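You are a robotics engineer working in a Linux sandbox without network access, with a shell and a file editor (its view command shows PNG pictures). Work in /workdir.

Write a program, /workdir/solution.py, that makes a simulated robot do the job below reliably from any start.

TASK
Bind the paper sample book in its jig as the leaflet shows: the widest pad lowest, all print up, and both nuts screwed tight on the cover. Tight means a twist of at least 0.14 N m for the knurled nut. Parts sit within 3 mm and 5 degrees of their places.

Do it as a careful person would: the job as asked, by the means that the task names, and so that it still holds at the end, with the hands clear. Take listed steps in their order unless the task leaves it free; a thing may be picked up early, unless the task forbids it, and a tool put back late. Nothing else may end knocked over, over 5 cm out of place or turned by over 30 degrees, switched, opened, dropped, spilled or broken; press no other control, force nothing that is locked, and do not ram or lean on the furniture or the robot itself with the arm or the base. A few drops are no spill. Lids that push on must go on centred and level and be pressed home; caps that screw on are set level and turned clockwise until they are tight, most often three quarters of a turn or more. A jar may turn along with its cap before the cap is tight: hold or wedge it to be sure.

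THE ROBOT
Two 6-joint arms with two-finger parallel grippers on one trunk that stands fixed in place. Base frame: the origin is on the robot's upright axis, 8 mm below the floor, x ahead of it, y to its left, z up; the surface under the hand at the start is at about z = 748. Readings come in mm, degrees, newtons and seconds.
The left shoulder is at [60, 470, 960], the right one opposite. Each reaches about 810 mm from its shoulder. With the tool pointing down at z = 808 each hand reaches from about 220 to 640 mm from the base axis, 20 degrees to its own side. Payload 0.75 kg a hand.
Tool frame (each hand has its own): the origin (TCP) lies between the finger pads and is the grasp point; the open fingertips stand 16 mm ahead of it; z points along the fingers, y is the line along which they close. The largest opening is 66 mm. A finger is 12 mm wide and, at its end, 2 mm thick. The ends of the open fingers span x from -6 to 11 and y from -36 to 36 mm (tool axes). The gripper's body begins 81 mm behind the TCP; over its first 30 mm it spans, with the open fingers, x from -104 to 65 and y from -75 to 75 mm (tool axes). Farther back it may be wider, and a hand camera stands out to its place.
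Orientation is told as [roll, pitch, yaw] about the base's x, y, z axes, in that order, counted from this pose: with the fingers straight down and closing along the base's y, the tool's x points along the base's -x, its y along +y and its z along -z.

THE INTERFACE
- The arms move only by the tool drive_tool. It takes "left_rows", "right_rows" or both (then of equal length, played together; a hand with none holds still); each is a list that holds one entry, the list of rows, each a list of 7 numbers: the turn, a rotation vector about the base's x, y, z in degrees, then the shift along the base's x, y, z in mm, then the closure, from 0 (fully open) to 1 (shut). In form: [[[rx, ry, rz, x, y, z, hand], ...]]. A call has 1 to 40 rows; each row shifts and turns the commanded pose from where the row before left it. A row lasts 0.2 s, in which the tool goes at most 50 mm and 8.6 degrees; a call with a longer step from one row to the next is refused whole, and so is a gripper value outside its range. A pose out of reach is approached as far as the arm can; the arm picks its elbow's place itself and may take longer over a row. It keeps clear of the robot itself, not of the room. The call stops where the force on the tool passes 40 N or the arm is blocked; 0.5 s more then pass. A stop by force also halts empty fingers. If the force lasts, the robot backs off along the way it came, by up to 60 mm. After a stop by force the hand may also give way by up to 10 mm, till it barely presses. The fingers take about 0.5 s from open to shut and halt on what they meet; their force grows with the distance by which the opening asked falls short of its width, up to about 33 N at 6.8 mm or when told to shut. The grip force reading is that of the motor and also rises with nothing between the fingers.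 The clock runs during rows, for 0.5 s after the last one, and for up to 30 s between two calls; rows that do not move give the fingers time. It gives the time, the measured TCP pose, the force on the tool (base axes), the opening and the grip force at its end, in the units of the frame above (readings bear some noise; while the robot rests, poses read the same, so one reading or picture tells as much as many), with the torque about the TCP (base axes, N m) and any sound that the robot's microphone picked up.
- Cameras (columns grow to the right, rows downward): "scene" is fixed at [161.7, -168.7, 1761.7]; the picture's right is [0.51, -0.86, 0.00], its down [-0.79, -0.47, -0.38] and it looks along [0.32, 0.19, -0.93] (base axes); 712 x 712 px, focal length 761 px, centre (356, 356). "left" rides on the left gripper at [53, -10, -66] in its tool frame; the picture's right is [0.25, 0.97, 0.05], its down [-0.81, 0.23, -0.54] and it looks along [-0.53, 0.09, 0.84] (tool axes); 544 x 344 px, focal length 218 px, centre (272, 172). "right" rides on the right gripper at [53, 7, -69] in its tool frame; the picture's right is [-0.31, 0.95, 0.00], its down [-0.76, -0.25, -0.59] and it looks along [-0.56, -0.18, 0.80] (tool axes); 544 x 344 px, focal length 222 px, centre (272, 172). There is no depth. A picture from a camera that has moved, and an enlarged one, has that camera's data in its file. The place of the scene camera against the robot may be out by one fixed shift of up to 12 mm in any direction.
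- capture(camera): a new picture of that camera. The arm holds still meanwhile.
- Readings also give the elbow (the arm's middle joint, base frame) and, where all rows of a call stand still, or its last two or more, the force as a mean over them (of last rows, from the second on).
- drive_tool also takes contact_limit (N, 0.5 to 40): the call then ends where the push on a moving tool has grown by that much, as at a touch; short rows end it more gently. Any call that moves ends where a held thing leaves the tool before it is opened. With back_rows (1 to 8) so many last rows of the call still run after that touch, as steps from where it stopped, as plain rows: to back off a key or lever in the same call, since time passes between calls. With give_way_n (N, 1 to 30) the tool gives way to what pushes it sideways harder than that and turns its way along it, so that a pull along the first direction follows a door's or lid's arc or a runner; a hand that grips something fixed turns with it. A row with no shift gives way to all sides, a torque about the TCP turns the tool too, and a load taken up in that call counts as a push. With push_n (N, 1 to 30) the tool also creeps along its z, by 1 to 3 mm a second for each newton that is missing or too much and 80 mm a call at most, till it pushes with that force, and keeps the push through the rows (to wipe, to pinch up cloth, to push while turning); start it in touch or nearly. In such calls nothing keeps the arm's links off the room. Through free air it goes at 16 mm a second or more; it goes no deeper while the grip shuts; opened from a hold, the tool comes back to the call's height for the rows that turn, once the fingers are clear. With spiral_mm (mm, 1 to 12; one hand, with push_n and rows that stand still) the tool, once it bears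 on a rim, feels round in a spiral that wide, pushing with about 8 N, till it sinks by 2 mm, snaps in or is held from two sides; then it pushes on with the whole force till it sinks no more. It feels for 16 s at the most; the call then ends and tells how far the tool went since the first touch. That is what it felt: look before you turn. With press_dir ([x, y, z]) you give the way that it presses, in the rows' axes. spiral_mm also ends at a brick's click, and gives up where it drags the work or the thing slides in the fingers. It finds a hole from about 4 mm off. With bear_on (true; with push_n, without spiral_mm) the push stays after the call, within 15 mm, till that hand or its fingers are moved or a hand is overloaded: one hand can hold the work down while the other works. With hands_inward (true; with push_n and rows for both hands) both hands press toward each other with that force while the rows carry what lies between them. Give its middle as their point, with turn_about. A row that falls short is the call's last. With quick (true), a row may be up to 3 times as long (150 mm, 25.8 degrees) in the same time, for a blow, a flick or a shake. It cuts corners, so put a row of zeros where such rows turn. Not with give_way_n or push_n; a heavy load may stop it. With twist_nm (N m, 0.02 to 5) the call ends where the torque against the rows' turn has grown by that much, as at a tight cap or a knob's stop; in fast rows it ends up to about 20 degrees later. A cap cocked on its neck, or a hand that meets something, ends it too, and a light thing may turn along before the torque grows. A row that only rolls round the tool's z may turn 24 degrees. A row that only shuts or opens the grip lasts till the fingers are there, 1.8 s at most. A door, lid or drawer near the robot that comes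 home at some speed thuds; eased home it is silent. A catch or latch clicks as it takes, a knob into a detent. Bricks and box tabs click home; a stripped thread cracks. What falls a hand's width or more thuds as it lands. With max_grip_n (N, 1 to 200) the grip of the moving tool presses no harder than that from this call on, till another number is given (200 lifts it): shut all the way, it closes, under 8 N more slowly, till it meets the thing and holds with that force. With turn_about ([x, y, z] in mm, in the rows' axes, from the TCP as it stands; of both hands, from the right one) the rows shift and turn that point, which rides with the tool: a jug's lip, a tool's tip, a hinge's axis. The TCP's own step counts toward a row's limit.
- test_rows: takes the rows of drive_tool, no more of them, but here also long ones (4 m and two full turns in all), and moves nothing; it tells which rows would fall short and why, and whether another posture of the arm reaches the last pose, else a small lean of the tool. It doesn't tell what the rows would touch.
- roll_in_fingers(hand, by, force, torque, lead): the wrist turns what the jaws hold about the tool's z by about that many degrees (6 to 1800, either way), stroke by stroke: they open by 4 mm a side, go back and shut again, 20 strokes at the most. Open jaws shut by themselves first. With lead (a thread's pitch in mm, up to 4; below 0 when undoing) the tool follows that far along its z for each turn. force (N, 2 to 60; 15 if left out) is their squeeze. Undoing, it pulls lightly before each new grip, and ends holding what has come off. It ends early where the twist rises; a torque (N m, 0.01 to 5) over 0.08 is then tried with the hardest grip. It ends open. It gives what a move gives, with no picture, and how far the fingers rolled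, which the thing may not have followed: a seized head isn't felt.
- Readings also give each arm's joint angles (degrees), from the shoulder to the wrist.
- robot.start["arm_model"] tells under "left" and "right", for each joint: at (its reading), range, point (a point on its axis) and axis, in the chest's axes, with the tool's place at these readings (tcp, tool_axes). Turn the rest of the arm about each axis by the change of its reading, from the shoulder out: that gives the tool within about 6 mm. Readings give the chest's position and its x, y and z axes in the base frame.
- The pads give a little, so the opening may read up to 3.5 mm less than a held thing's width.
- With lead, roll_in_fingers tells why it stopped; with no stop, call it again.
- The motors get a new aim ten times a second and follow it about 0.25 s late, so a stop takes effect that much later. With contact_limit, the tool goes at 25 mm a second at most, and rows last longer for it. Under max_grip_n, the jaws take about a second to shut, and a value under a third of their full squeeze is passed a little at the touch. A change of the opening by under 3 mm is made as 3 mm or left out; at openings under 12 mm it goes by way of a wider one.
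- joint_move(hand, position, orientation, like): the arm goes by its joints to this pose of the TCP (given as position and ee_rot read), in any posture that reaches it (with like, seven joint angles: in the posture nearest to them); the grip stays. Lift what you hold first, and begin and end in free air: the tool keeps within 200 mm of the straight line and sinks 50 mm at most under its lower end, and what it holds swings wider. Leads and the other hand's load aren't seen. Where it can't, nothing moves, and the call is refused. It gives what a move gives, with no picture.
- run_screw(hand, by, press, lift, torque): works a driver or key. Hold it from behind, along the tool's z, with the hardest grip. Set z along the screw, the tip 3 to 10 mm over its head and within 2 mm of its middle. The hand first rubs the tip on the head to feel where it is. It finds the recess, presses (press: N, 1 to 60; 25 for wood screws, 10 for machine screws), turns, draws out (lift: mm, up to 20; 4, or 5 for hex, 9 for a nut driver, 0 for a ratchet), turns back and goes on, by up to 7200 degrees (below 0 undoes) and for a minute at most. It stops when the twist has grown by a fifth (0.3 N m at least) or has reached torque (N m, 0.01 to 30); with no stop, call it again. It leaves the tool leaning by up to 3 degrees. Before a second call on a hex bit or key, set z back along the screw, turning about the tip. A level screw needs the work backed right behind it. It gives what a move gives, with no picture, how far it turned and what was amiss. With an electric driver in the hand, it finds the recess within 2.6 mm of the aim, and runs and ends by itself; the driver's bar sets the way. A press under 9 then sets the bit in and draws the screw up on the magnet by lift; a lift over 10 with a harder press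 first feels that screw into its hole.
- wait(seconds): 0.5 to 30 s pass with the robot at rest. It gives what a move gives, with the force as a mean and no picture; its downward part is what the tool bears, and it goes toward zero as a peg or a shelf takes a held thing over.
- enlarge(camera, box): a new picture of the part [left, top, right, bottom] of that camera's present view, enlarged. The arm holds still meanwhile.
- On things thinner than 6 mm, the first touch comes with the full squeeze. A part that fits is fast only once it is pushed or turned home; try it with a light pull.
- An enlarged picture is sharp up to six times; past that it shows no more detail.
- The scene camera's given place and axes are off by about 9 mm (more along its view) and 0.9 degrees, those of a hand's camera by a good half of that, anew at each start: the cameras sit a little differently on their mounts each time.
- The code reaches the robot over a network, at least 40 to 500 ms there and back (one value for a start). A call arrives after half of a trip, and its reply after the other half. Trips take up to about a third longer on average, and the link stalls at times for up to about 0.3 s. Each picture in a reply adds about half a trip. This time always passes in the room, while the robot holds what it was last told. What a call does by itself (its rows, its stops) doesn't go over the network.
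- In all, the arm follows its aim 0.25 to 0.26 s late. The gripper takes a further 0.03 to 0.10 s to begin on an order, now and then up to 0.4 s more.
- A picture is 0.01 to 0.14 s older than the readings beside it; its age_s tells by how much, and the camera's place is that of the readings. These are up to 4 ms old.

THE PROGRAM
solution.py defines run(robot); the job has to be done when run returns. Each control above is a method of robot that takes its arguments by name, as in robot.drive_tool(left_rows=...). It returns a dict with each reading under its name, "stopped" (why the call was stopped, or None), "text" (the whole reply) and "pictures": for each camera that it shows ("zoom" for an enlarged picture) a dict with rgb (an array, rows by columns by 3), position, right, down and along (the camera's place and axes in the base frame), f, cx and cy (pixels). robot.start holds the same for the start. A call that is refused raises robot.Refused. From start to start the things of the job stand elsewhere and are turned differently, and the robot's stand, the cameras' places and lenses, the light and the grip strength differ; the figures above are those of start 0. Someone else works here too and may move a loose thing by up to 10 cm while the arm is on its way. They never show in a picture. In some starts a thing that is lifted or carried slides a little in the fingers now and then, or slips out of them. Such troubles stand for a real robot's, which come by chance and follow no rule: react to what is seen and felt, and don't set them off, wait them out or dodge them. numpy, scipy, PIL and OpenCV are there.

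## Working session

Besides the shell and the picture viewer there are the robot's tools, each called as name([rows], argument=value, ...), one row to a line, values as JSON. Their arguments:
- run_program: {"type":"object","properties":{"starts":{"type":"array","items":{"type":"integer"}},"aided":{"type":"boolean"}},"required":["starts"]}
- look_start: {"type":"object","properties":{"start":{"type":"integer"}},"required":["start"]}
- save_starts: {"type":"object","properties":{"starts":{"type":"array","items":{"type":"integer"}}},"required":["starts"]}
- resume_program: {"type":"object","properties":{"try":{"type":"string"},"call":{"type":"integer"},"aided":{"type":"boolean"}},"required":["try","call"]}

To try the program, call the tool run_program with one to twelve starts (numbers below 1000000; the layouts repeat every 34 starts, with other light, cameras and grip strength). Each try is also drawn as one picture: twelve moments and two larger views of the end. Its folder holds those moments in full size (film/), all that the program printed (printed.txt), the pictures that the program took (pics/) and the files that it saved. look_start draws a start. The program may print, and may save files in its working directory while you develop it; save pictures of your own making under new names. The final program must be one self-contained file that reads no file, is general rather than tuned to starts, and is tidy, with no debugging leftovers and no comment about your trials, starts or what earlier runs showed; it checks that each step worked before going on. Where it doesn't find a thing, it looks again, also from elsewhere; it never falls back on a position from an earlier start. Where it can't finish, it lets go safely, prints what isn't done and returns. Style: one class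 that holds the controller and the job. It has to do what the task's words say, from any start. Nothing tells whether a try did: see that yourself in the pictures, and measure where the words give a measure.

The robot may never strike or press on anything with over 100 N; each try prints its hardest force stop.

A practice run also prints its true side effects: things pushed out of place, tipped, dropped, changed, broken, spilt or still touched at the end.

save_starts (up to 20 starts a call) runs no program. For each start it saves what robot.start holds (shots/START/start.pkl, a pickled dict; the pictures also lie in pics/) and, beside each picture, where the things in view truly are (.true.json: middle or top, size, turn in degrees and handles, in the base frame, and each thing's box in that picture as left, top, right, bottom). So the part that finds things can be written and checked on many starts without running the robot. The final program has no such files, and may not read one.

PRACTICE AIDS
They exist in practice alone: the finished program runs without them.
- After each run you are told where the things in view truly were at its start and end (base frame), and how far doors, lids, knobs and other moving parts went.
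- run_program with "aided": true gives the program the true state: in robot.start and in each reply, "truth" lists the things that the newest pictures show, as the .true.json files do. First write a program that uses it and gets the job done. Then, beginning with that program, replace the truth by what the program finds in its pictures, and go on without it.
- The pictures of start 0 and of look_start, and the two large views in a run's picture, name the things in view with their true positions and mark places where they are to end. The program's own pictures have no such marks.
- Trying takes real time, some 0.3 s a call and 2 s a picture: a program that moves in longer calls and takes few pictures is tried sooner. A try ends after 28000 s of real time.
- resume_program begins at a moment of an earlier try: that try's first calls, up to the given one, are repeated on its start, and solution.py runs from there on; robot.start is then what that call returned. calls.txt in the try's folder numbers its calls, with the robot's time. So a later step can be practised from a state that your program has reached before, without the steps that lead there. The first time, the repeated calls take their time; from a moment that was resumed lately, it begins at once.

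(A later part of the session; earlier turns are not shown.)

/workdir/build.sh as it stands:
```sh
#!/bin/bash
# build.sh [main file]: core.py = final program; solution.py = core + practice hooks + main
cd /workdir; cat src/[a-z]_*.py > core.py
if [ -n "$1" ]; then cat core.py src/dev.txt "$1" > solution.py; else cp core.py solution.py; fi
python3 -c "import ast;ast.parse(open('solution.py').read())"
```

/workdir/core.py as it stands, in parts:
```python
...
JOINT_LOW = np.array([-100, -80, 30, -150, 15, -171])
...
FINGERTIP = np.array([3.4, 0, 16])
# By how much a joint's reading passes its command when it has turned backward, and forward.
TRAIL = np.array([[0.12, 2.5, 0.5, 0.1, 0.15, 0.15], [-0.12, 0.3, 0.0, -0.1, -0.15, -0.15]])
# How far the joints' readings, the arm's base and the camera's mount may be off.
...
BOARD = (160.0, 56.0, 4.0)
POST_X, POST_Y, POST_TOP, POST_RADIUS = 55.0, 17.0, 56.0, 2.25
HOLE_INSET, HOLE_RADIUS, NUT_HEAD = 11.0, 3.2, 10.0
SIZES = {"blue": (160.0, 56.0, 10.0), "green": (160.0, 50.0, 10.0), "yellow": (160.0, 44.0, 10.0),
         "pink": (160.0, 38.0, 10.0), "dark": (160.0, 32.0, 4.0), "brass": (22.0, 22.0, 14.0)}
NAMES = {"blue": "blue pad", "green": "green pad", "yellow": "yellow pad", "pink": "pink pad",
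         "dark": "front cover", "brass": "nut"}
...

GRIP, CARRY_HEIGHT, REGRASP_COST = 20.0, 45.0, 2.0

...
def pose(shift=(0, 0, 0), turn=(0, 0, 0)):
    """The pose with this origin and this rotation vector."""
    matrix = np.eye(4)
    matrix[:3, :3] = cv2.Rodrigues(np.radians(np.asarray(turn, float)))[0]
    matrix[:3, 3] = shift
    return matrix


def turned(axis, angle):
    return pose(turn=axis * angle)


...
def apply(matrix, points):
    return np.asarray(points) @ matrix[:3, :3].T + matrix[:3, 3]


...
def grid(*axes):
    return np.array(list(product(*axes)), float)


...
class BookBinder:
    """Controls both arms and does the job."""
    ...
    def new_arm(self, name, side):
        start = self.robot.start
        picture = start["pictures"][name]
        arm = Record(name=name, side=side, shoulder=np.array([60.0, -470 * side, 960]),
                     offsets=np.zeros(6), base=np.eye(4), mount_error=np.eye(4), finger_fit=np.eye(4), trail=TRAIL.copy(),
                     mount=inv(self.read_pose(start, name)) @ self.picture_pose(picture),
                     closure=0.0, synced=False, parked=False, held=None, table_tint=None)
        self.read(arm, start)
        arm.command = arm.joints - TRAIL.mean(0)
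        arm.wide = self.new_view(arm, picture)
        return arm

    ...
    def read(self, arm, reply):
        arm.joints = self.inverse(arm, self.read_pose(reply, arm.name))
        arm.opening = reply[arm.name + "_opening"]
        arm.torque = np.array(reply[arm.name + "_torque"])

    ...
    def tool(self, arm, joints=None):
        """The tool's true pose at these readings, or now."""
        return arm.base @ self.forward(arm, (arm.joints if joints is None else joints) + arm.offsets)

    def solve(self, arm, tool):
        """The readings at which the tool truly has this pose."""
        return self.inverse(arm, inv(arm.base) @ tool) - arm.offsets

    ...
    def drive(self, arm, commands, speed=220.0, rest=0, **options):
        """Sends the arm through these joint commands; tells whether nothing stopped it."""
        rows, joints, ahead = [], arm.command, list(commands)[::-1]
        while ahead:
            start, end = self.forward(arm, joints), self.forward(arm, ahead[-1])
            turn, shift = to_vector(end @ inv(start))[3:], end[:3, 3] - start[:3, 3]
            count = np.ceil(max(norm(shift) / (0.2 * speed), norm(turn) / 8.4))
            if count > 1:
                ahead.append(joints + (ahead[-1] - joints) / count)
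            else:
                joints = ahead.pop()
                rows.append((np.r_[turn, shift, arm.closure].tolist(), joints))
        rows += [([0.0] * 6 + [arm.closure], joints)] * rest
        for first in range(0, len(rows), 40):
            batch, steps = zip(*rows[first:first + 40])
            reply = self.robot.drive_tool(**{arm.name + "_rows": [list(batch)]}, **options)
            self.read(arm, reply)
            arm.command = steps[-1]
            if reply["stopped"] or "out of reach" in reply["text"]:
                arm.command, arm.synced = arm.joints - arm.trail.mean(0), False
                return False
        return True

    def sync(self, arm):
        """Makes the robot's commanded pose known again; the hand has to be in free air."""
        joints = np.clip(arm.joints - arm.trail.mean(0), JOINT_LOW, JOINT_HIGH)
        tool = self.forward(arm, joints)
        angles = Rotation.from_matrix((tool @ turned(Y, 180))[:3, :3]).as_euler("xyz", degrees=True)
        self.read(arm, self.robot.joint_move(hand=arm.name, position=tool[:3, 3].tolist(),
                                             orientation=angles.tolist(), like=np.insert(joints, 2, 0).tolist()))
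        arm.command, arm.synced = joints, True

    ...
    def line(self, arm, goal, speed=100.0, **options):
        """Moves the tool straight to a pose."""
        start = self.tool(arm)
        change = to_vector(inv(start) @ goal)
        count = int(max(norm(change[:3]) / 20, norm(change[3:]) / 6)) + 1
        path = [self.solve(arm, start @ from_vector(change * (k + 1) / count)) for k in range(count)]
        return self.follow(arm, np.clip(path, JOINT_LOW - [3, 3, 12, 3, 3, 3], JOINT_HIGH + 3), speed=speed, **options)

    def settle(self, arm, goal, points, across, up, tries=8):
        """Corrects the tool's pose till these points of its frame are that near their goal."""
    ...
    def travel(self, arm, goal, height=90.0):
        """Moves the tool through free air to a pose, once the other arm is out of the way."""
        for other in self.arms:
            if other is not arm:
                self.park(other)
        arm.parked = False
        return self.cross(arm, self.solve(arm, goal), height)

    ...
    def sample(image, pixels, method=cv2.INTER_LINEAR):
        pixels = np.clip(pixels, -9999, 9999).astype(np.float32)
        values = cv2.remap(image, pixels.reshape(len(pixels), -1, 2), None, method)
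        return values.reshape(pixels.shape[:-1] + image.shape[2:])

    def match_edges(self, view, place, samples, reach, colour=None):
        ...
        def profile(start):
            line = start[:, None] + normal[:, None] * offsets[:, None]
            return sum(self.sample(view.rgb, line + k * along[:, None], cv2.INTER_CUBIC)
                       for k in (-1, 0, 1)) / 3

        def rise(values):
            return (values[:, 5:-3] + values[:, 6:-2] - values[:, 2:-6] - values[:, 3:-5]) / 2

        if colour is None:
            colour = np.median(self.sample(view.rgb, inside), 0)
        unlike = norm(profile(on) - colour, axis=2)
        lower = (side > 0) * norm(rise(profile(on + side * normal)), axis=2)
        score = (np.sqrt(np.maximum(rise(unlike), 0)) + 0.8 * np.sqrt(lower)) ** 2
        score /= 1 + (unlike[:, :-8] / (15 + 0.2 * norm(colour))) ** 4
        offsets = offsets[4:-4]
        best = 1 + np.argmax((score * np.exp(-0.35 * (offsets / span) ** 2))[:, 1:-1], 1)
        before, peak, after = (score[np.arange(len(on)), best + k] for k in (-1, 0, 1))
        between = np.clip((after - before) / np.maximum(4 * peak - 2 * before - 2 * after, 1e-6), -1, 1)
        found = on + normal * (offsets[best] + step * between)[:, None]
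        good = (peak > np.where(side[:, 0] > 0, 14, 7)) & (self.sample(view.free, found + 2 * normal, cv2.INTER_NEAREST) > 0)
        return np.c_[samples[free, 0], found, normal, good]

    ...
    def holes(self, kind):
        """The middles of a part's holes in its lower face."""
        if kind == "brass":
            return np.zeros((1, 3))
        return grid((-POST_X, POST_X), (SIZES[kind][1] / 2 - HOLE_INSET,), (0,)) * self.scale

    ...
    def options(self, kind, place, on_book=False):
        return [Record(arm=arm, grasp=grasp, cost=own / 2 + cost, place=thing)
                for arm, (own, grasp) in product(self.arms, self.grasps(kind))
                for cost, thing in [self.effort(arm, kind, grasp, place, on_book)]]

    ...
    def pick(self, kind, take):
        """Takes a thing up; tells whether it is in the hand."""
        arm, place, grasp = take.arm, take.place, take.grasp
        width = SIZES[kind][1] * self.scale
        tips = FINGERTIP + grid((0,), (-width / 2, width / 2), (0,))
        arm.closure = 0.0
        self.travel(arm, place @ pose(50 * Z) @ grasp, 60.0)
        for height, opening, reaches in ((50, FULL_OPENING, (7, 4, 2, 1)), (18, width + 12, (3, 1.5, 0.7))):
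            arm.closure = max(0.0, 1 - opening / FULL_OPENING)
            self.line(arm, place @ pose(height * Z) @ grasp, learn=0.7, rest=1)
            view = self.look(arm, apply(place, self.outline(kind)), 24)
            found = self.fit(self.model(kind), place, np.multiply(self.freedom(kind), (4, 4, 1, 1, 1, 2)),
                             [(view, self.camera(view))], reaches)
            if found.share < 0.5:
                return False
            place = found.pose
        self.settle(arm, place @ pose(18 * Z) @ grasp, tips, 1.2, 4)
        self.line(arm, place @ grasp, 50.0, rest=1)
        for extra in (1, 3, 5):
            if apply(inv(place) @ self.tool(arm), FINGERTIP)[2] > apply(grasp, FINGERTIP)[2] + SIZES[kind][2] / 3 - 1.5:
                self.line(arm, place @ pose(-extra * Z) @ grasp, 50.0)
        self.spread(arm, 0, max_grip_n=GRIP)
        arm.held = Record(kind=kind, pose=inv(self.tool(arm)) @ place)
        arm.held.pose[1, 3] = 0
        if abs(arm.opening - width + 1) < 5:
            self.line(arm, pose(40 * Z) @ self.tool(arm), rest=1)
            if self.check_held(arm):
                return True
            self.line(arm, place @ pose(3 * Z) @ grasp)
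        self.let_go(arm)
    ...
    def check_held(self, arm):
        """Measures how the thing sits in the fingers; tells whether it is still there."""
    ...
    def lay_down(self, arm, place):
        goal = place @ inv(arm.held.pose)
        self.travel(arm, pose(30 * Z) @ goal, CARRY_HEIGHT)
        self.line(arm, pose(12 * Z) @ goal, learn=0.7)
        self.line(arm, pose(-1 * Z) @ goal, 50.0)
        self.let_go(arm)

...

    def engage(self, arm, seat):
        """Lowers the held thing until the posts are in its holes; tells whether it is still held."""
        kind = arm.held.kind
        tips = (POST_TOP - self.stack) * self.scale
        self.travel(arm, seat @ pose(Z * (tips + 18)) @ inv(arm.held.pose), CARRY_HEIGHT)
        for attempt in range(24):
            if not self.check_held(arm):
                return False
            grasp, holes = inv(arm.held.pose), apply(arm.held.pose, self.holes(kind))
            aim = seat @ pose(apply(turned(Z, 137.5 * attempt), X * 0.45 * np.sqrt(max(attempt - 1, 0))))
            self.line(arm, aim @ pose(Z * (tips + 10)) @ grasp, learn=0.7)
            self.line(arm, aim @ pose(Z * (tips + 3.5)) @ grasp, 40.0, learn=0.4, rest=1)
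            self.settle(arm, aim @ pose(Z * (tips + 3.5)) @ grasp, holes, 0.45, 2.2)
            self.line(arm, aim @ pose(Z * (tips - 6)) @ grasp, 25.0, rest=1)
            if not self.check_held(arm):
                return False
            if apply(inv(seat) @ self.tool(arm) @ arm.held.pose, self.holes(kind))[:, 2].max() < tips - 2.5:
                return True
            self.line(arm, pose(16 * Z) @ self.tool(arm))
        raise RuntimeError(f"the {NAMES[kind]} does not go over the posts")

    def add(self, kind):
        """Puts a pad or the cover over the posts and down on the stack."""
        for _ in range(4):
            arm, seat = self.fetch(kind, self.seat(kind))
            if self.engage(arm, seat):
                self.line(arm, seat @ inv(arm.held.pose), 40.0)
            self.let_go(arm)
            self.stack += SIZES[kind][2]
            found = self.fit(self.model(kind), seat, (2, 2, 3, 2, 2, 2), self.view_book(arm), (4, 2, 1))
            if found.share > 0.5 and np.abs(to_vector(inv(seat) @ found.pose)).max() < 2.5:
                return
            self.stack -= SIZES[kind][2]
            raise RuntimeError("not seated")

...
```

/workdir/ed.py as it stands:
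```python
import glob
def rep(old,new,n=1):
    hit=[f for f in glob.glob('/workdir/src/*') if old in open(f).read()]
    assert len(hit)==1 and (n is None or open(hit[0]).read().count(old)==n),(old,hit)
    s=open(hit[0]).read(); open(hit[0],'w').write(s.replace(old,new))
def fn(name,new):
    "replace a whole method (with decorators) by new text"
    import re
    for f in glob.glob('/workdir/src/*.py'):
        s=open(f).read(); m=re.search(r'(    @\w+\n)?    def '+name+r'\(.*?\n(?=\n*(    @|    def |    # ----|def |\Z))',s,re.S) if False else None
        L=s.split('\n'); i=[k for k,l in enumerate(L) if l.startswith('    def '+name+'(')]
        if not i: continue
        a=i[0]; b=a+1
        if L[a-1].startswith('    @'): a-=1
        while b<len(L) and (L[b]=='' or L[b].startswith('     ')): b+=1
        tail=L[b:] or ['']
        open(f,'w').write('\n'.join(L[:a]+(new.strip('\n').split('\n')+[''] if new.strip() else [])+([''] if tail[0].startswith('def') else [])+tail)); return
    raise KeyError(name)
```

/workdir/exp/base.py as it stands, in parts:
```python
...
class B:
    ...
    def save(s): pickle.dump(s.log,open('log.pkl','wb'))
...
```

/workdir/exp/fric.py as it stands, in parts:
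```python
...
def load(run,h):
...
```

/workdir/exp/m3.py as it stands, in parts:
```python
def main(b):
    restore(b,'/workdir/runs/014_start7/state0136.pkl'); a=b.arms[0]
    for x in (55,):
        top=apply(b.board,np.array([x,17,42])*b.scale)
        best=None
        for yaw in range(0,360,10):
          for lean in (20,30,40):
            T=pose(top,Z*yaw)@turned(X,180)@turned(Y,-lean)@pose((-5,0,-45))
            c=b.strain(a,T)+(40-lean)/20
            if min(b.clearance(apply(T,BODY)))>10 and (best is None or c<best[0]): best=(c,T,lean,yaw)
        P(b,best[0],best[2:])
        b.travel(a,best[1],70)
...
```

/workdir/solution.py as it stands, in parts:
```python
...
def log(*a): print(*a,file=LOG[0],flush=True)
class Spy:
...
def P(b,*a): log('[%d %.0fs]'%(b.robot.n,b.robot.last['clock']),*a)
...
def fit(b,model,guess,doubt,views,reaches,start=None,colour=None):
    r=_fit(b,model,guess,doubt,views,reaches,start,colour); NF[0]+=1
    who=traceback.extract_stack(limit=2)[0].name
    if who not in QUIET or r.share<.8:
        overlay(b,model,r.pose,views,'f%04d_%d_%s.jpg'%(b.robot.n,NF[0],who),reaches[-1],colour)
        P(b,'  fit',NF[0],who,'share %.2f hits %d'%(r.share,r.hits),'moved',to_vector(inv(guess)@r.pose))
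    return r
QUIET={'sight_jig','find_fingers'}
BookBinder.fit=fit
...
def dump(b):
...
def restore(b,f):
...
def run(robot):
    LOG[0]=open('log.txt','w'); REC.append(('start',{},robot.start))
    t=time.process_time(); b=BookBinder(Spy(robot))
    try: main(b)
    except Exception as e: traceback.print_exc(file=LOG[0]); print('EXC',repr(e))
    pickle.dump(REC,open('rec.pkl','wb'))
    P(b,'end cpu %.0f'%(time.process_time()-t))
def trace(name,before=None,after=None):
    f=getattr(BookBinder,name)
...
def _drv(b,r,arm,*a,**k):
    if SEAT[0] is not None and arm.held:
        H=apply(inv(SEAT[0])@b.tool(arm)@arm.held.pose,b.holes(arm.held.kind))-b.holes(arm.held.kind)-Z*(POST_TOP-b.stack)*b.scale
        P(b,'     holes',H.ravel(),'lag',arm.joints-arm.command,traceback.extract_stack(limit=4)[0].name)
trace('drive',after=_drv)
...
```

```bash
cd /workdir; python3 - <<'E'
from ed import *
rep("""    t=time.process_time(); b=BookBinder(Spy(robot))
""","""    t=time.process_time()
    if 'RESUME' in globals():
        b=BookBinder.__new__(BookBinder); b.robot=Spy(robot); b.robot.n=RESUME[1]; b.robot.last={'clock':0}
        restore(b,'/workdir/runs/%s/state%04d.pkl'%RESUME)
    else: b=BookBinder(Spy(robot))
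""")
E
sed -i "s#^    restore(b.*; a=#    a=#; 1i RESUME=('014_start7',136)" exp/m3.py; ./build.sh exp/m3.py; grep -n "jig\b" runs/014_start7/log.txt | head -3; grep -A2 " jig " runs/014_start7/log.txt | cut -c1-250; python3 - <<'E'
import json,glob
for f in glob.glob('/workdir/shots/7/pics/*scene*.true.json'):
    for t in json.load(open(f)) if isinstance(json.load(open(f)),list) else json.load(open(f))['things']: print({k:t[k] for k in t if k in('name','centre','size','top','middle')})
E
```

```text
10:[89 181s] jig [457.17  41.14 745.81  -0.    -0.   -90.95] len 154.17 table 738.1
93:[182 319s]   fit 61 sight_jig share 0.73 hits 106 moved [-0.06  0.36  0.22 -0.51 -0.21  0.08]
[89 181s] jig [457.17  41.14 745.81  -0.    -0.   -90.95] len 154.17 table 738.1
    left 10 off [-0.01  0.16  0.28 -0.59  0.57 -2.38] base [ 0.01  0.01  0.44  0.09 -0.09 -0.  ] mount [-0.3   0.02  0.41  0.21  0.2   0.11] rms [0.29 0.45 0.46 0.46 0.36 0.24]
    right 8 off [ 0.1   0.35 -0.32 -0.76  1.82  2.14] base [-0.01 -0.01 -0.44 -0.06  0.01  0.  ] mount [ 0.26  0.01  0.15  0.13 -0.18 -0.05] rms [0.18 0.09 0.2  0.25 0.21 0.09]
{'name': 'sample pad', 'centre': [342.0, 39.0, 744.0], 'size': [154.0, 54.0, 10.0]}
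{'name': 'sample pad', 'centre': [392.0, 264.0, 757.0], 'size': [154.0, 48.0, 10.0]}
{'name': 'sample pad', 'centre': [641.0, 364.0, 744.0], 'size': [154.0, 42.0, 10.0]}
{'name': 'sample pad', 'centre': [439.0, -324.0, 753.0], 'size': [154.0, 37.0, 10.0]}
{'name': 'front cover', 'centre': [546.0, -44.0, 741.0], 'size': [154.0, 31.0, 4.0]}
{'name': 'knurled nut', 'centre': [391.0, 6.0, 746.0], 'size': [21.0, 21.0, 13.0]}
{'name': 'knurled nut', 'centre': [606.0, -271.0, 746.0], 'size': [21.0, 21.0, 13.0]}
{'name': 'paper rest', 'centre': [448.0, 324.0, 745.0], 'size': [135.0, 271.0, 13.0]}
{'name': 'back board', 'centre': [462.0, 41.0, 774.0], 'size': [154.0, 54.0, 54.0]}
{'name': 'paper rest', 'centre': [429.0, -216.0, 745.0], 'size': [131.0, 172.0, 11.0]}
{'name': 'leaflet', 'centre': [722.0, 27.0, 873.0], 'size': [424.0, 195.0, 268.0]}
```

resume_program(try="014_start7", call=136, aided=true)

```text
start 7: the program ran to its end; ended at 259 s after 2 calls; force stops 0; side effects: none; picture: runs/016_start7/film.png
truly, at the start (base frame, mm): sample pad middle [342.0, 39.0, 744.0], turned 61.0 degrees; sample pad middle [392.0, 264.0, 757.0], turned 99.0 degrees; sample pad middle [641.0, 364.0, 744.0], turned -81.0 degrees; sample pad middle [439.0, -324.0, 753.0], turned -138.0 degrees; front cover middle [546.0, -44.0, 741.0], turned 77.0 degrees; knurled nut middle [391.0, 6.0, 746.0], turned 143.0 degrees; knurled nut middle [606.0, -271.0, 746.0], turned 52.0 degrees; paper rest middle [448.0, 324.0, 745.0], turned -88.0 degrees; back board middle [462.0, 41.0, 774.0], turned -91.0 degrees; paper rest middle [429.0, -216.0, 745.0], turned -125.0 degrees; leaflet middle [722.0, 27.0, 873.0], turned -92.0 degrees
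truly, at the end (base frame, mm): sample pad middle [462.0, 41.0, 756.0], turned -91.0 degrees; sample pad middle [392.0, 264.0, 757.0], turned 99.0 degrees; sample pad middle [641.0, 364.0, 744.0], turned -81.0 degrees; sample pad middle [439.0, -324.0, 753.0], turned -138.0 degrees; front cover middle [546.0, -44.0, 741.0], turned 77.0 degrees; knurled nut middle [391.0, 6.0, 746.0], turned 143.0 degrees; knurled nut middle [606.0, -271.0, 746.0], turned 52.0 degrees; back board middle [461.0, 41.0, 774.0], turned -91.0 degrees; leaflet middle [722.0, 27.0, 873.0], turned -92.0 degrees; paper rest middle [429.0, -216.0, 745.0], turned -125.0 degrees; paper rest middle [448.0, 324.0, 745.0], turned -88.0 degrees; dinosaur skull middle [444.0, -568.0, 766.0], turned -119.0 degrees; horn piece middle [399.0, -650.0, 771.0], turned -119.0 degrees; neck frill middle [476.0, -626.0, 782.0], turned -119.0 degrees; small leg frame middle [524.0, -653.0, 795.0], turned -119.0 degrees; leg holder middle [500.0, -639.0, 746.0], turned -119.0 degrees
```

```bash
cd /workdir; cat runs/016_start7/log.txt; tail -3 runs/016_start7/calls.txt
```

```text
[136 0s] 0.06068401531353288 (40, 90)
[138 258s] end cpu 1
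136 251.4 s enlarge
137 258.4 s drive_tool
138 258.5 s enlarge
```

View /workdir/runs/016_start7/postm55.png

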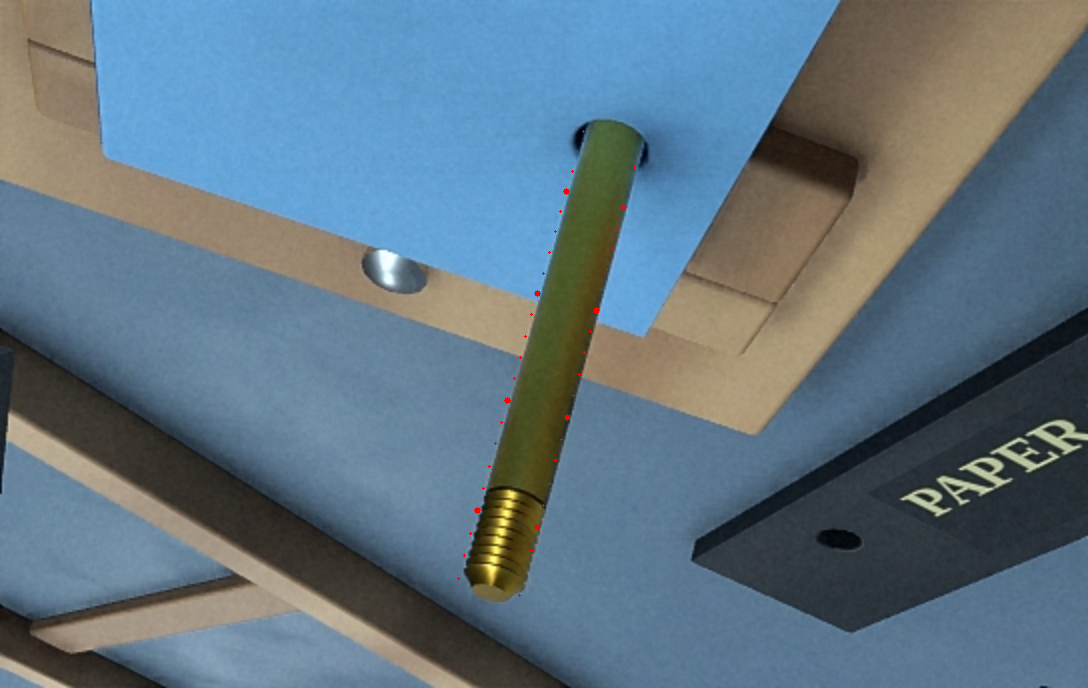

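```bash
cd /workdir
cat > exp/m3.py <<'E'
RESUME=('014_start7',136)
def main(b):
    a=b.arms[0]
    seat=b.seat('green')
    o=min(b.options('green',seat,True),key=lambda o:o.cost+100*(o.arm is not a))
    T=seat@pose(60*Z)@o.grasp
    b.travel(a,T,70)
    def tip(): return apply(inv(seat)@b.tool(a),FINGERTIP)
    def rows(dz,n,rest=0):
        b.read(a,b.robot.drive_tool(left_rows=[[[0,0,0,0,0,dz/n,0]]*n+[[0]*7]*rest]))
    for n in (1,3,12):
        Q=[];J=[]
        for k in range(7):
            rows(45,3); rows(-33,3); p=[tip()]; j=[a.joints]
            for s in range(2):
                rows(-6,n); p.append(tip()); j.append(a.joints)
            Q.append(np.ravel(p)); J.append(np.ravel(j))
        Q=np.array(Q); log('n',n); log(Q); log('sd',Q.std(0),np.std(J,0))
E
./build.sh exp/m3.py
```

```text
(no output)
```

resume_program(try="014_start7", call=136)

```text
start 7: the program ran to its end; ended at 378 s after 85 calls; force stops 0; side effects: none; picture: runs/017_start7/film.png
truly, at the start (base frame, mm): sample pad middle [342.0, 39.0, 744.0], turned 61.0 degrees; sample pad middle [392.0, 264.0, 757.0], turned 99.0 degrees; sample pad middle [641.0, 364.0, 744.0], turned -81.0 degrees; sample pad middle [439.0, -324.0, 753.0], turned -138.0 degrees; front cover middle [546.0, -44.0, 741.0], turned 77.0 degrees; knurled nut middle [391.0, 6.0, 746.0], turned 143.0 degrees; knurled nut middle [606.0, -271.0, 746.0], turned 52.0 degrees; paper rest middle [448.0, 324.0, 745.0], turned -88.0 degrees; back board middle [462.0, 41.0, 774.0], turned -91.0 degrees; paper rest middle [429.0, -216.0, 745.0], turned -125.0 degrees; leaflet middle [722.0, 27.0, 873.0], turned -92.0 degrees
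truly, at the end (base frame, mm): sample pad middle [462.0, 41.0, 756.0], turned -91.0 degrees; sample pad middle [392.0, 264.0, 757.0], turned 99.0 degrees; sample pad middle [641.0, 364.0, 744.0], turned -81.0 degrees; sample pad middle [439.0, -324.0, 753.0], turned -138.0 degrees; front cover middle [546.0, -44.0, 741.0], turned 77.0 degrees; knurled nut middle [391.0, 6.0, 746.0], turned 143.0 degrees; knurled nut middle [606.0, -271.0, 746.0], turned 52.0 degrees; back board middle [461.0, 41.0, 774.0], turned -91.0 degrees; leaflet middle [722.0, 27.0, 873.0], turned -92.0 degrees; paper rest middle [448.0, 324.0, 745.0], turned -88.0 degrees; paper rest middle [429.0, -216.0, 745.0], turned -125.0 degrees; dinosaur skull middle [444.0, -568.0, 766.0], turned -119.0 degrees; horn piece middle [399.0, -650.0, 771.0], turned -119.0 degrees; neck frill middle [476.0, -626.0, 782.0], turned -119.0 degrees; small leg frame middle [524.0, -653.0, 795.0], turned -119.0 degrees; leg holder middle [500.0, -639.0, 746.0], turned -119.0 degrees
```

```bash
cd /workdir; cat $(ls -d runs/* | tail -1)/log.txt
```

```text
n 1
[[-8.78  1.42 76.88 -8.22  2.05 74.5  -7.38  2.84 72.6 ]
 [-8.88  1.31 77.08 -8.11  2.19 75.79 -7.35  2.77 73.51]
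 [-8.88  1.52 77.68 -8.11  1.99 75.39 -7.25  2.67 73.01]
 [-8.87  1.11 76.68 -8.01  1.99 75.39 -7.33  3.09 74.31]
 [-8.15  1.97 79.58 -7.91  2.3  76.09 -7.03  3.3  74.71]
 [-8.35  1.87 79.28 -7.27  3.08 78.09 -7.03  3.21 74.91]
 [-8.54  1.36 78.38 -7.59  2.44 77.09 -6.93  3.3  74.71]]
sd [0.27 0.29 1.08 0.32 0.36 1.11 0.17 0.24 0.85] [0.01 0.06 0.17 0.01 0.13 0.03 0.02 0.06 0.11 0.03 0.07 0.04 0.01 0.09 0.1  0.01 0.08 0.05]
n 3
[[-8.97  1.21 78.18 -7.91  2.33 76.69 -6.93  3.32 74.71]
 [-7.63  2.54 80.78 -7.79  2.43 76.8  -7.15  2.88 73.8 ]
 [-8.45  1.66 78.78 -7.69  2.64 77.79 -7.45  2.66 74.21]
 [-8.85  1.53 78.19 -7.46  2.66 77.1  -7.45  2.75 73.71]
 [-8.35  1.97 78.98 -7.69  2.43 76.69 -6.83  3.51 75.31]
 [-8.13  2.3  80.08 -7.79  2.53 77.09 -6.44  3.85 75.6 ]
 [-8.35  1.75 78.98 -7.59  2.54 77.09 -7.25  2.91 74.1 ]]
sd [0.41 0.42 0.89 0.14 0.11 0.35 0.34 0.41 0.68] [0.02 0.03 0.17 0.03 0.09 0.07 0.01 0.03 0.07 0.03 0.09 0.02 0.02 0.03 0.17 0.04 0.09 0.1 ]
n 12
[[-7.43  2.75 80.98 -7.5   2.94 77.09 -6.5   3.55 75.81]
 [-7.73  2.21 79.78 -7.59  2.84 77.19 -7.35  2.87 73.91]
 [-7.93  2.5  80.18 -7.79  2.74 78.09 -7.32  2.88 74.71]
 [-8.45  1.65 79.08 -7.39  2.85 77.69 -7.44  2.68 74.91]
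 [-7.6   2.84 81.38 -7.26  3.08 78.79 -6.83  3.41 75.71]
 [-7.93  2.41 80.28 -7.48  2.44 77.39 -6.83  3.44 75.6 ]
 [-7.4   2.74 81.18 -7.29  2.75 78.39 -6.92  3.21 75.31]]
sd [0.33 0.38 0.76 0.17 0.18 0.59 0.32 0.31 0.63] [0.02 0.03 0.14 0.03 0.06 0.06 0.02 0.06 0.08 0.01 0.07 0.02 0.01 0.04 0.12 0.03 0.08 0.07]
[221 378s] end cpu 0
```

```bash
cd /workdir; cat > exp/m3.py <<'E'
RESUME=('014_start7',136)
def main(b):
    a=b.arms[0]
    seat=b.seat('green')
    o=min(b.options('green',seat,True),key=lambda o:o.cost+100*(o.arm is not a))
    T=seat@pose(110*Z)@o.grasp
    b.travel(a,T,70)
    D=[]
    for j,s,n in ((0,.1,10),(1,.2,14),(2,.15,12),(3,.15,10),(4,.15,12),(5,.15,7)):
        for d in [1]*n+[-1]*2*n+[1]*n*(2 if j==1 else 1):
            b.drive(a,[a.command+np.eye(6)[j]*s*d]); r=b.robot.last
            D.append(np.r_[a.command,a.joints,r['left_force'],r['left_torque']])
    np.save('D.npy',D)
E
./build.sh exp/m3.py
```

```text
(no output)
```

resume_program(try="014_start7", call=136)

```text
start 7: the program ran to its end; ended at 483 s after 275 calls; force stops 0; side effects: none; picture: runs/018_start7/film.png
truly, at the start (base frame, mm): sample pad middle [342.0, 39.0, 744.0], turned 61.0 degrees; sample pad middle [392.0, 264.0, 757.0], turned 99.0 degrees; sample pad middle [641.0, 364.0, 744.0], turned -81.0 degrees; sample pad middle [439.0, -324.0, 753.0], turned -138.0 degrees; front cover middle [546.0, -44.0, 741.0], turned 77.0 degrees; knurled nut middle [391.0, 6.0, 746.0], turned 143.0 degrees; knurled nut middle [606.0, -271.0, 746.0], turned 52.0 degrees; paper rest middle [448.0, 324.0, 745.0], turned -88.0 degrees; back board middle [462.0, 41.0, 774.0], turned -91.0 degrees; paper rest middle [429.0, -216.0, 745.0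], turned -125.0 degrees; leaflet middle [722.0, 27.0, 873.0], turned -92.0 degrees
truly, at the end (base frame, mm): sample pad middle [462.0, 41.0, 756.0], turned -91.0 degrees; sample pad middle [392.0, 264.0, 757.0], turned 99.0 degrees; sample pad middle [641.0, 364.0, 744.0], turned -81.0 degrees; sample pad middle [439.0, -324.0, 753.0], turned -138.0 degrees; front cover middle [546.0, -44.0, 741.0], turned 77.0 degrees; knurled nut middle [391.0, 6.0, 746.0], turned 143.0 degrees; knurled nut middle [606.0, -271.0, 746.0], turned 52.0 degrees; back board middle [461.0, 41.0, 774.0], turned -91.0 degrees; leaflet middle [722.0, 27.0, 873.0], turned -92.0 degrees; paper rest middle [448.0, 324.0, 745.0], turned -88.0 degrees; paper rest middle [429.0, -216.0, 745.0], turned -125.0 degrees; dinosaur skull middle [444.0, -568.0, 766.0], turned -119.0 degrees; horn piece middle [399.0, -650.0, 771.0], turned -119.0 degrees; neck frill middle [476.0, -626.0, 782.0], turned -119.0 degrees; small leg frame middle [524.0, -653.0, 795.0], turned -119.0 degrees; leg holder middle [500.0, -639.0, 746.0], turned -119.0 degrees
```

```bash
cd /workdir; cat > plot.py <<'E'
import numpy as np,cv2
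def plot(series,out='/workdir/pics/a.png',w=1700,hh=170,grid=1):
    W=np.full((hh*len(series),w,3),255,np.uint8)
    for j,S in enumerate(series):
        lo=min(np.min(s) for s in S); hi=max(np.max(s) for s in S)+1e-9
        Y=lambda v:(j*hh+hh-8-(v-lo)/(hi-lo)*(hh-16))
        g=grid[j] if np.ndim(grid) else grid
        if (hi-lo)/g<30:
            for y in np.arange(np.ceil(lo/g),hi/g)*g: cv2.line(W,(0,int(Y(y))),(w,int(Y(y))),(210,210,210) if abs(y)>1e-9 else (120,120,120))
        cv2.line(W,(0,j*hh),(w,j*hh),0); cv2.putText(W,'%.2f..%.2f'%(lo,hi),(5,j*hh+15),0,.45,0)
        for s,c in zip(S,((0,0,255),(255,0,0),(0,150,0),(0,0,0))):
            pts=np.c_[10+np.arange(len(s))*(w-20)/len(s),Y(np.array(s))].astype(np.int32)
            cv2.polylines(W,[pts],False,c,1,cv2.LINE_AA)
    cv2.imwrite(out,W)
E
python3 - <<'E'
import glob,sys; sys.path.insert(0,'/workdir')
from plot import *
D=np.load(sorted(glob.glob('/workdir/runs/*'))[-1]+'/D.npy')
plot([(D[:,j],D[:,6+j]) for j in range(6)],grid=.5)
E
```

```text
(no output)
```

View /workdir/pics/a.png

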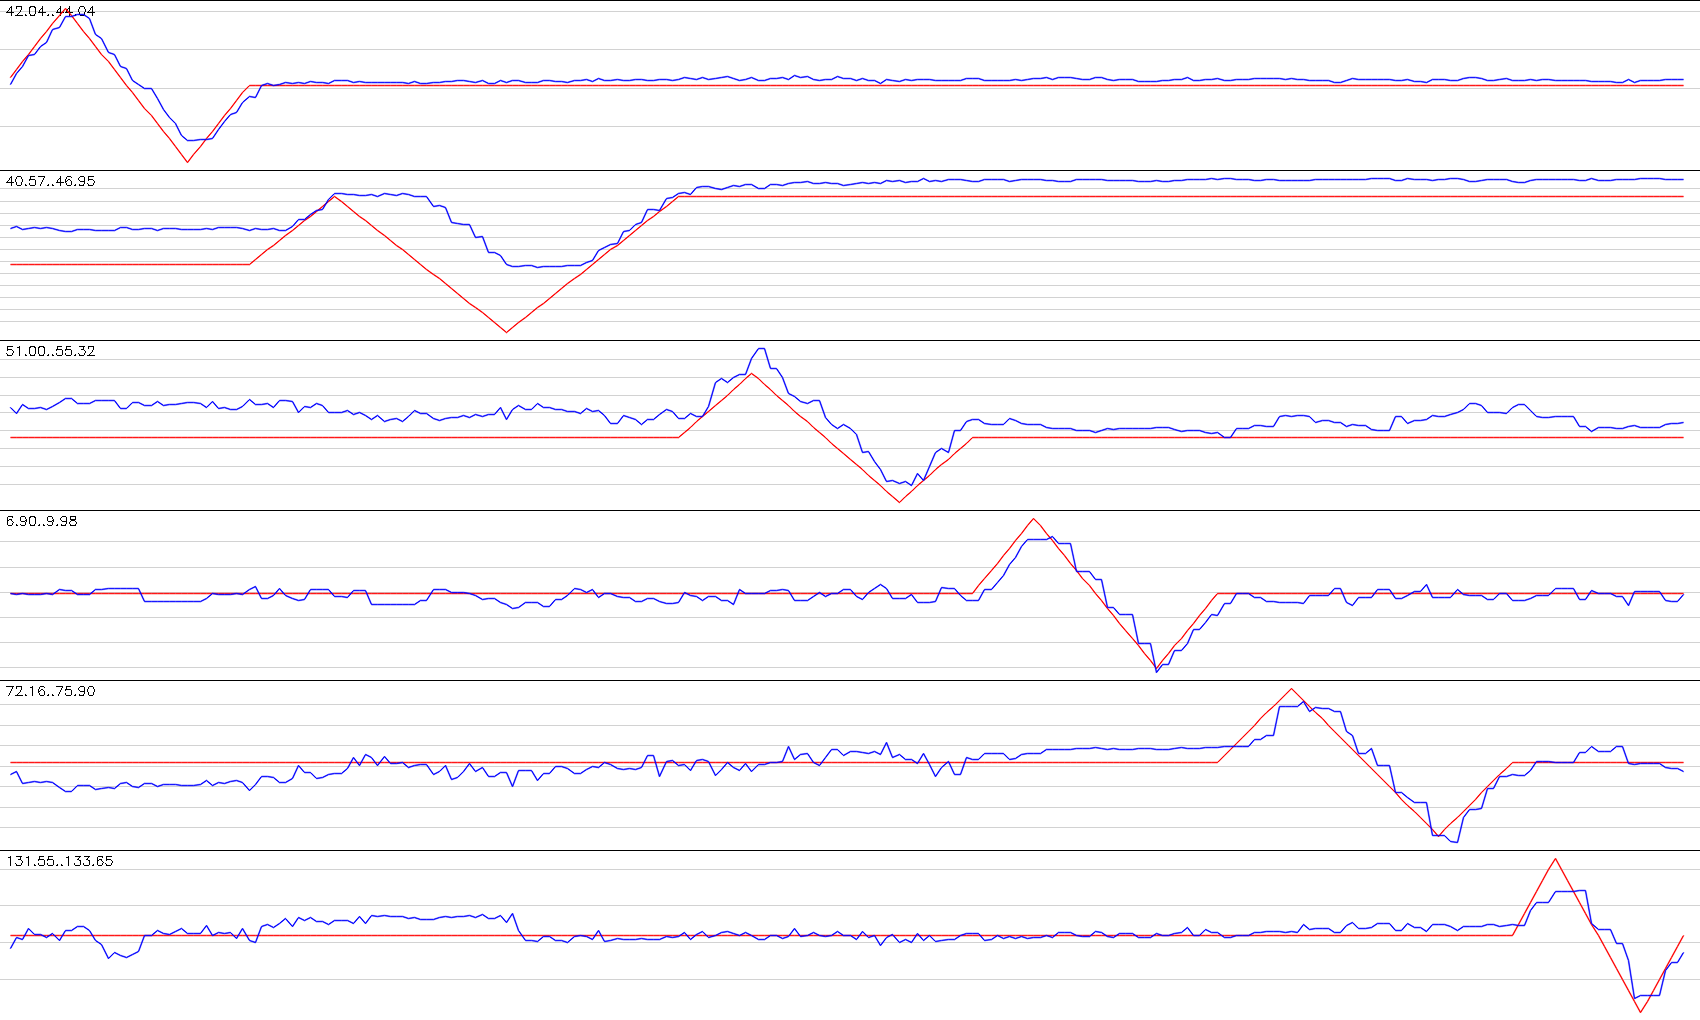

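```bash
cd /workdir; python3 - <<'E'
from ed import *
rep("TRAIL = np.array([[0.12, 2.5, 0.5, 0.1, 0.15, 0.15], [-0.12, 0.3, 0.0, -0.1, -0.15, -0.15]])",
    "TRAIL = np.array([[0.2, 2.8, 0.7, 0.15, 0.25, 0.15], [-0.1, 0.25, 0.2, -0.2, -0.25, -0.15]])")
rep(" finger_fit=np.eye(4), trail=TRAIL.copy(),"," finger_fit=np.eye(4),")
rep("arm.command, arm.synced = arm.joints - arm.trail.mean(0), False","arm.command, arm.synced = arm.joints - TRAIL.mean(0), False")
rep("np.clip(arm.joints - arm.trail.mean(0), JOINT_LOW","np.clip(arm.joints - TRAIL.mean(0), JOINT_LOW")
rep("55.0, 17.0, 56.0, 2.25","55.0, 17.0, 56.0, 2.5")
rep("11.0, 3.2, 10.0","11.0, 3.25, 10.0")
fn('follow','''
    def follow(self, arm, path, **options):
        """Leads the readings along a path, commanding each joint ahead by as much as it trails."""
        path = np.array(path)
        forward = 0.5 + 0.5 * np.clip(np.diff([arm.joints, *path], axis=0) / 0.15, -1, 1)
        trail = (1 - forward) * TRAIL[0] + forward * TRAIL[1]
        return self.drive(arm, [arm.joints - 0.7 * trail[0] - 0.3 * TRAIL.mean(0), *(path - trail)], **options)
''')
fn('settle','''
    def lower(self, arm, goal, step=3.0, press=7.0):
        """Goes on down to a pose in steps that undo the drift; gives the height that is left.

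        It ends early where the tool has fallen behind its command by press.
        """
        height, behind = (self.tool(arm) - goal)[2, 3], 0.0
        while height > 0.5 and behind < press and arm.synced:
            down = min(step, height + 1)
            here, ahead = (self.solve(arm, pose(Z * level) @ goal) for level in (height, height - down))
            self.drive(arm, [arm.command + ahead - here + 0.55 * (here - arm.joints)])
            height, before = (self.tool(arm) - goal)[2, 3], height
            behind = max(0.0, behind + down + height - before)
        return height
''')
rep('''        if colour is None:
            colour = np.median(self.sample(view.rgb, inside), 0)
        unlike = norm(profile(on) - colour, axis=2)
''','''        if colour is None:
            own = sum(self.sample(view.rgb, inside + k * along) for k in (-2, 0, 2))[:, None] / 3
            colour = np.median(own, 0)
            if reach <= 4:
                colour = colour * np.clip(own.sum(2, keepdims=True) / max(colour.sum(), 1), 0.6, 1.8)
        unlike = norm(profile(on) - colour, axis=2)
''')
rep("(15 + 0.2 * norm(colour))","(15 + 0.2 * norm(colour, axis=-1))")
rep('''self.line(arm, place @ pose(height * Z) @ grasp, learn=0.7, rest=1)''','''self.line(arm, place @ pose(height * Z) @ grasp, rest=1)''')
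rep('''        self.settle(arm, place @ pose(18 * Z) @ grasp, tips, 1.2, 4)
        self.line(arm, place @ grasp, 50.0, rest=1)
        for extra in (1, 3, 5):
            if apply(inv(place) @ self.tool(arm), FINGERTIP)[2] > apply(grasp, FINGERTIP)[2] + SIZES[kind][2] / 3 - 1.5:
                self.line(arm, place @ pose(-extra * Z) @ grasp, 50.0)
''','''        self.lower(arm, place @ grasp, 5.0, 8.0)
''')
rep('''        tips = FINGERTIP + grid((0,), (-width / 2, width / 2), (0,))
''','')
rep("(18, width + 12,","(22, width + 12,")
rep('''        self.line(arm, pose(12 * Z) @ goal, learn=0.7)
        self.line(arm, pose(-1 * Z) @ goal, 50.0)
''','''        self.line(arm, pose(12 * Z) @ goal)
        self.lower(arm, goal, 5.0)
''')
rep("GRIP, CARRY_HEIGHT, REGRASP_COST = 20.0","GRIP, CARRY_HEIGHT, REGRASP_COST = 200.0")
fn('engage','''
    def engage(self, arm, seat):
        """Lowers the held thing over the posts onto its seat; tells whether it is still held."""
        kind = arm.held.kind
        tips = (POST_TOP - self.stack) * self.scale
        self.travel(arm, seat @ pose(Z * (tips + 26)) @ inv(arm.held.pose), CARRY_HEIGHT)
        for attempt in range(5):
            if not self.check_held(arm):
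                return False
            aim = seat @ pose(apply(turned(Z, 137.5 * attempt), X * 0.45 * np.sqrt(max(attempt - 1, 0))))
            self.line(arm, aim @ pose(Z * (tips + 14)) @ inv(arm.held.pose))
            for level in [*np.arange(tips - 6, 2, -7), -1]:
                left = self.lower(arm, aim @ pose(Z * level) @ inv(arm.held.pose))
                if not self.check_held(arm):
                    return False
                height = apply(inv(seat) @ self.tool(arm) @ arm.held.pose, self.holes(kind))[:, 2].max()
                if height < 2.5:
                    return True
                if left > 0.5 or height > level + 3:
                    break
            self.line(arm, aim @ pose(Z * (tips + 24)) @ inv(arm.held.pose))
        raise RuntimeError(f"the {NAMES[kind]} does not go over the posts")
''')
rep('''            if self.engage(arm, seat):
                self.line(arm, seat @ inv(arm.held.pose), 40.0)
''','''            self.engage(arm, seat)
''')
rep("""'lag',arm.joints-arm.command,traceback""","""'lag2 %.2f Fz %.1f'%((arm.joints-arm.command)[1],b.robot.last[arm.name+'_force'][2]),traceback""")
rep("QUIET={'sight_jig','find_fingers'}","QUIET={'sight_jig','find_fingers','<genexpr>'}")
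rep("if who not in QUIET or r.share<.8:","if who not in QUIET or r.share<.65:")
E
cat > exp/m3.py <<'E'
RESUME=('014_start7',136)
def main(b):
    for k in ('green','yellow','pink','dark'):
        b.add(k); P(b,'ADDED',k); dump(b)
E
./build.sh exp/m3.py; cat > L <<'E'
#!/bin/bash
# L [n]: path of the n-th last run
ls -d /workdir/runs/* | tail -${1:-1} | head -1
E
chmod +x L
```

```text
(no output)
```

resume_program(try="014_start7", call=136)

```text
start 7: the program ran to its end; ended at 529 s after 233 calls; force stops 0; side effects: none; picture: runs/019_start7/film.png
truly, at the start (base frame, mm): sample pad middle [342.0, 39.0, 744.0], turned 61.0 degrees; sample pad middle [392.0, 264.0, 757.0], turned 99.0 degrees; sample pad middle [641.0, 364.0, 744.0], turned -81.0 degrees; sample pad middle [439.0, -324.0, 753.0], turned -138.0 degrees; front cover middle [546.0, -44.0, 741.0], turned 77.0 degrees; knurled nut middle [391.0, 6.0, 746.0], turned 143.0 degrees; knurled nut middle [606.0, -271.0, 746.0], turned 52.0 degrees; paper rest middle [448.0, 324.0, 745.0], turned -88.0 degrees; back board middle [462.0, 41.0, 774.0], turned -91.0 degrees; paper rest middle [429.0, -216.0, 745.0], turned -125.0 degrees; leaflet middle [722.0, 27.0, 873.0], turned -92.0 degrees
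truly, at the end (base frame, mm): sample pad middle [463.0, 41.0, 755.0], turned -91.0 degrees; sample pad middle [466.0, 41.0, 765.0], turned -91.0 degrees; sample pad middle [468.0, 41.0, 775.0], turned -91.0 degrees; sample pad middle [471.0, 41.0, 784.0], turned -91.0 degrees; front cover middle [474.0, 41.0, 791.0], turned -91.0 degrees; knurled nut middle [391.0, 6.0, 746.0], turned 143.0 degrees; knurled nut middle [606.0, -271.0, 746.0], turned 52.0 degrees; back board middle [463.0, 41.0, 774.0], turned -91.0 degrees; leaflet middle [722.0, 27.0, 873.0], turned -92.0 degrees; paper rest middle [448.0, 324.0, 745.0], turned -88.0 degrees; paper rest middle [429.0, -216.0, 745.0], turned -125.0 degrees; dinosaur skull middle [444.0, -568.0, 766.0], turned -119.0 degrees; horn piece middle [399.0, -650.0, 771.0], turned -119.0 degrees; neck frill middle [476.0, -626.0, 782.0], turned -119.0 degrees; small leg frame middle [524.0, -653.0, 795.0], turned -119.0 degrees; leg holder middle [500.0, -639.0, 746.0], turned -119.0 degrees
```

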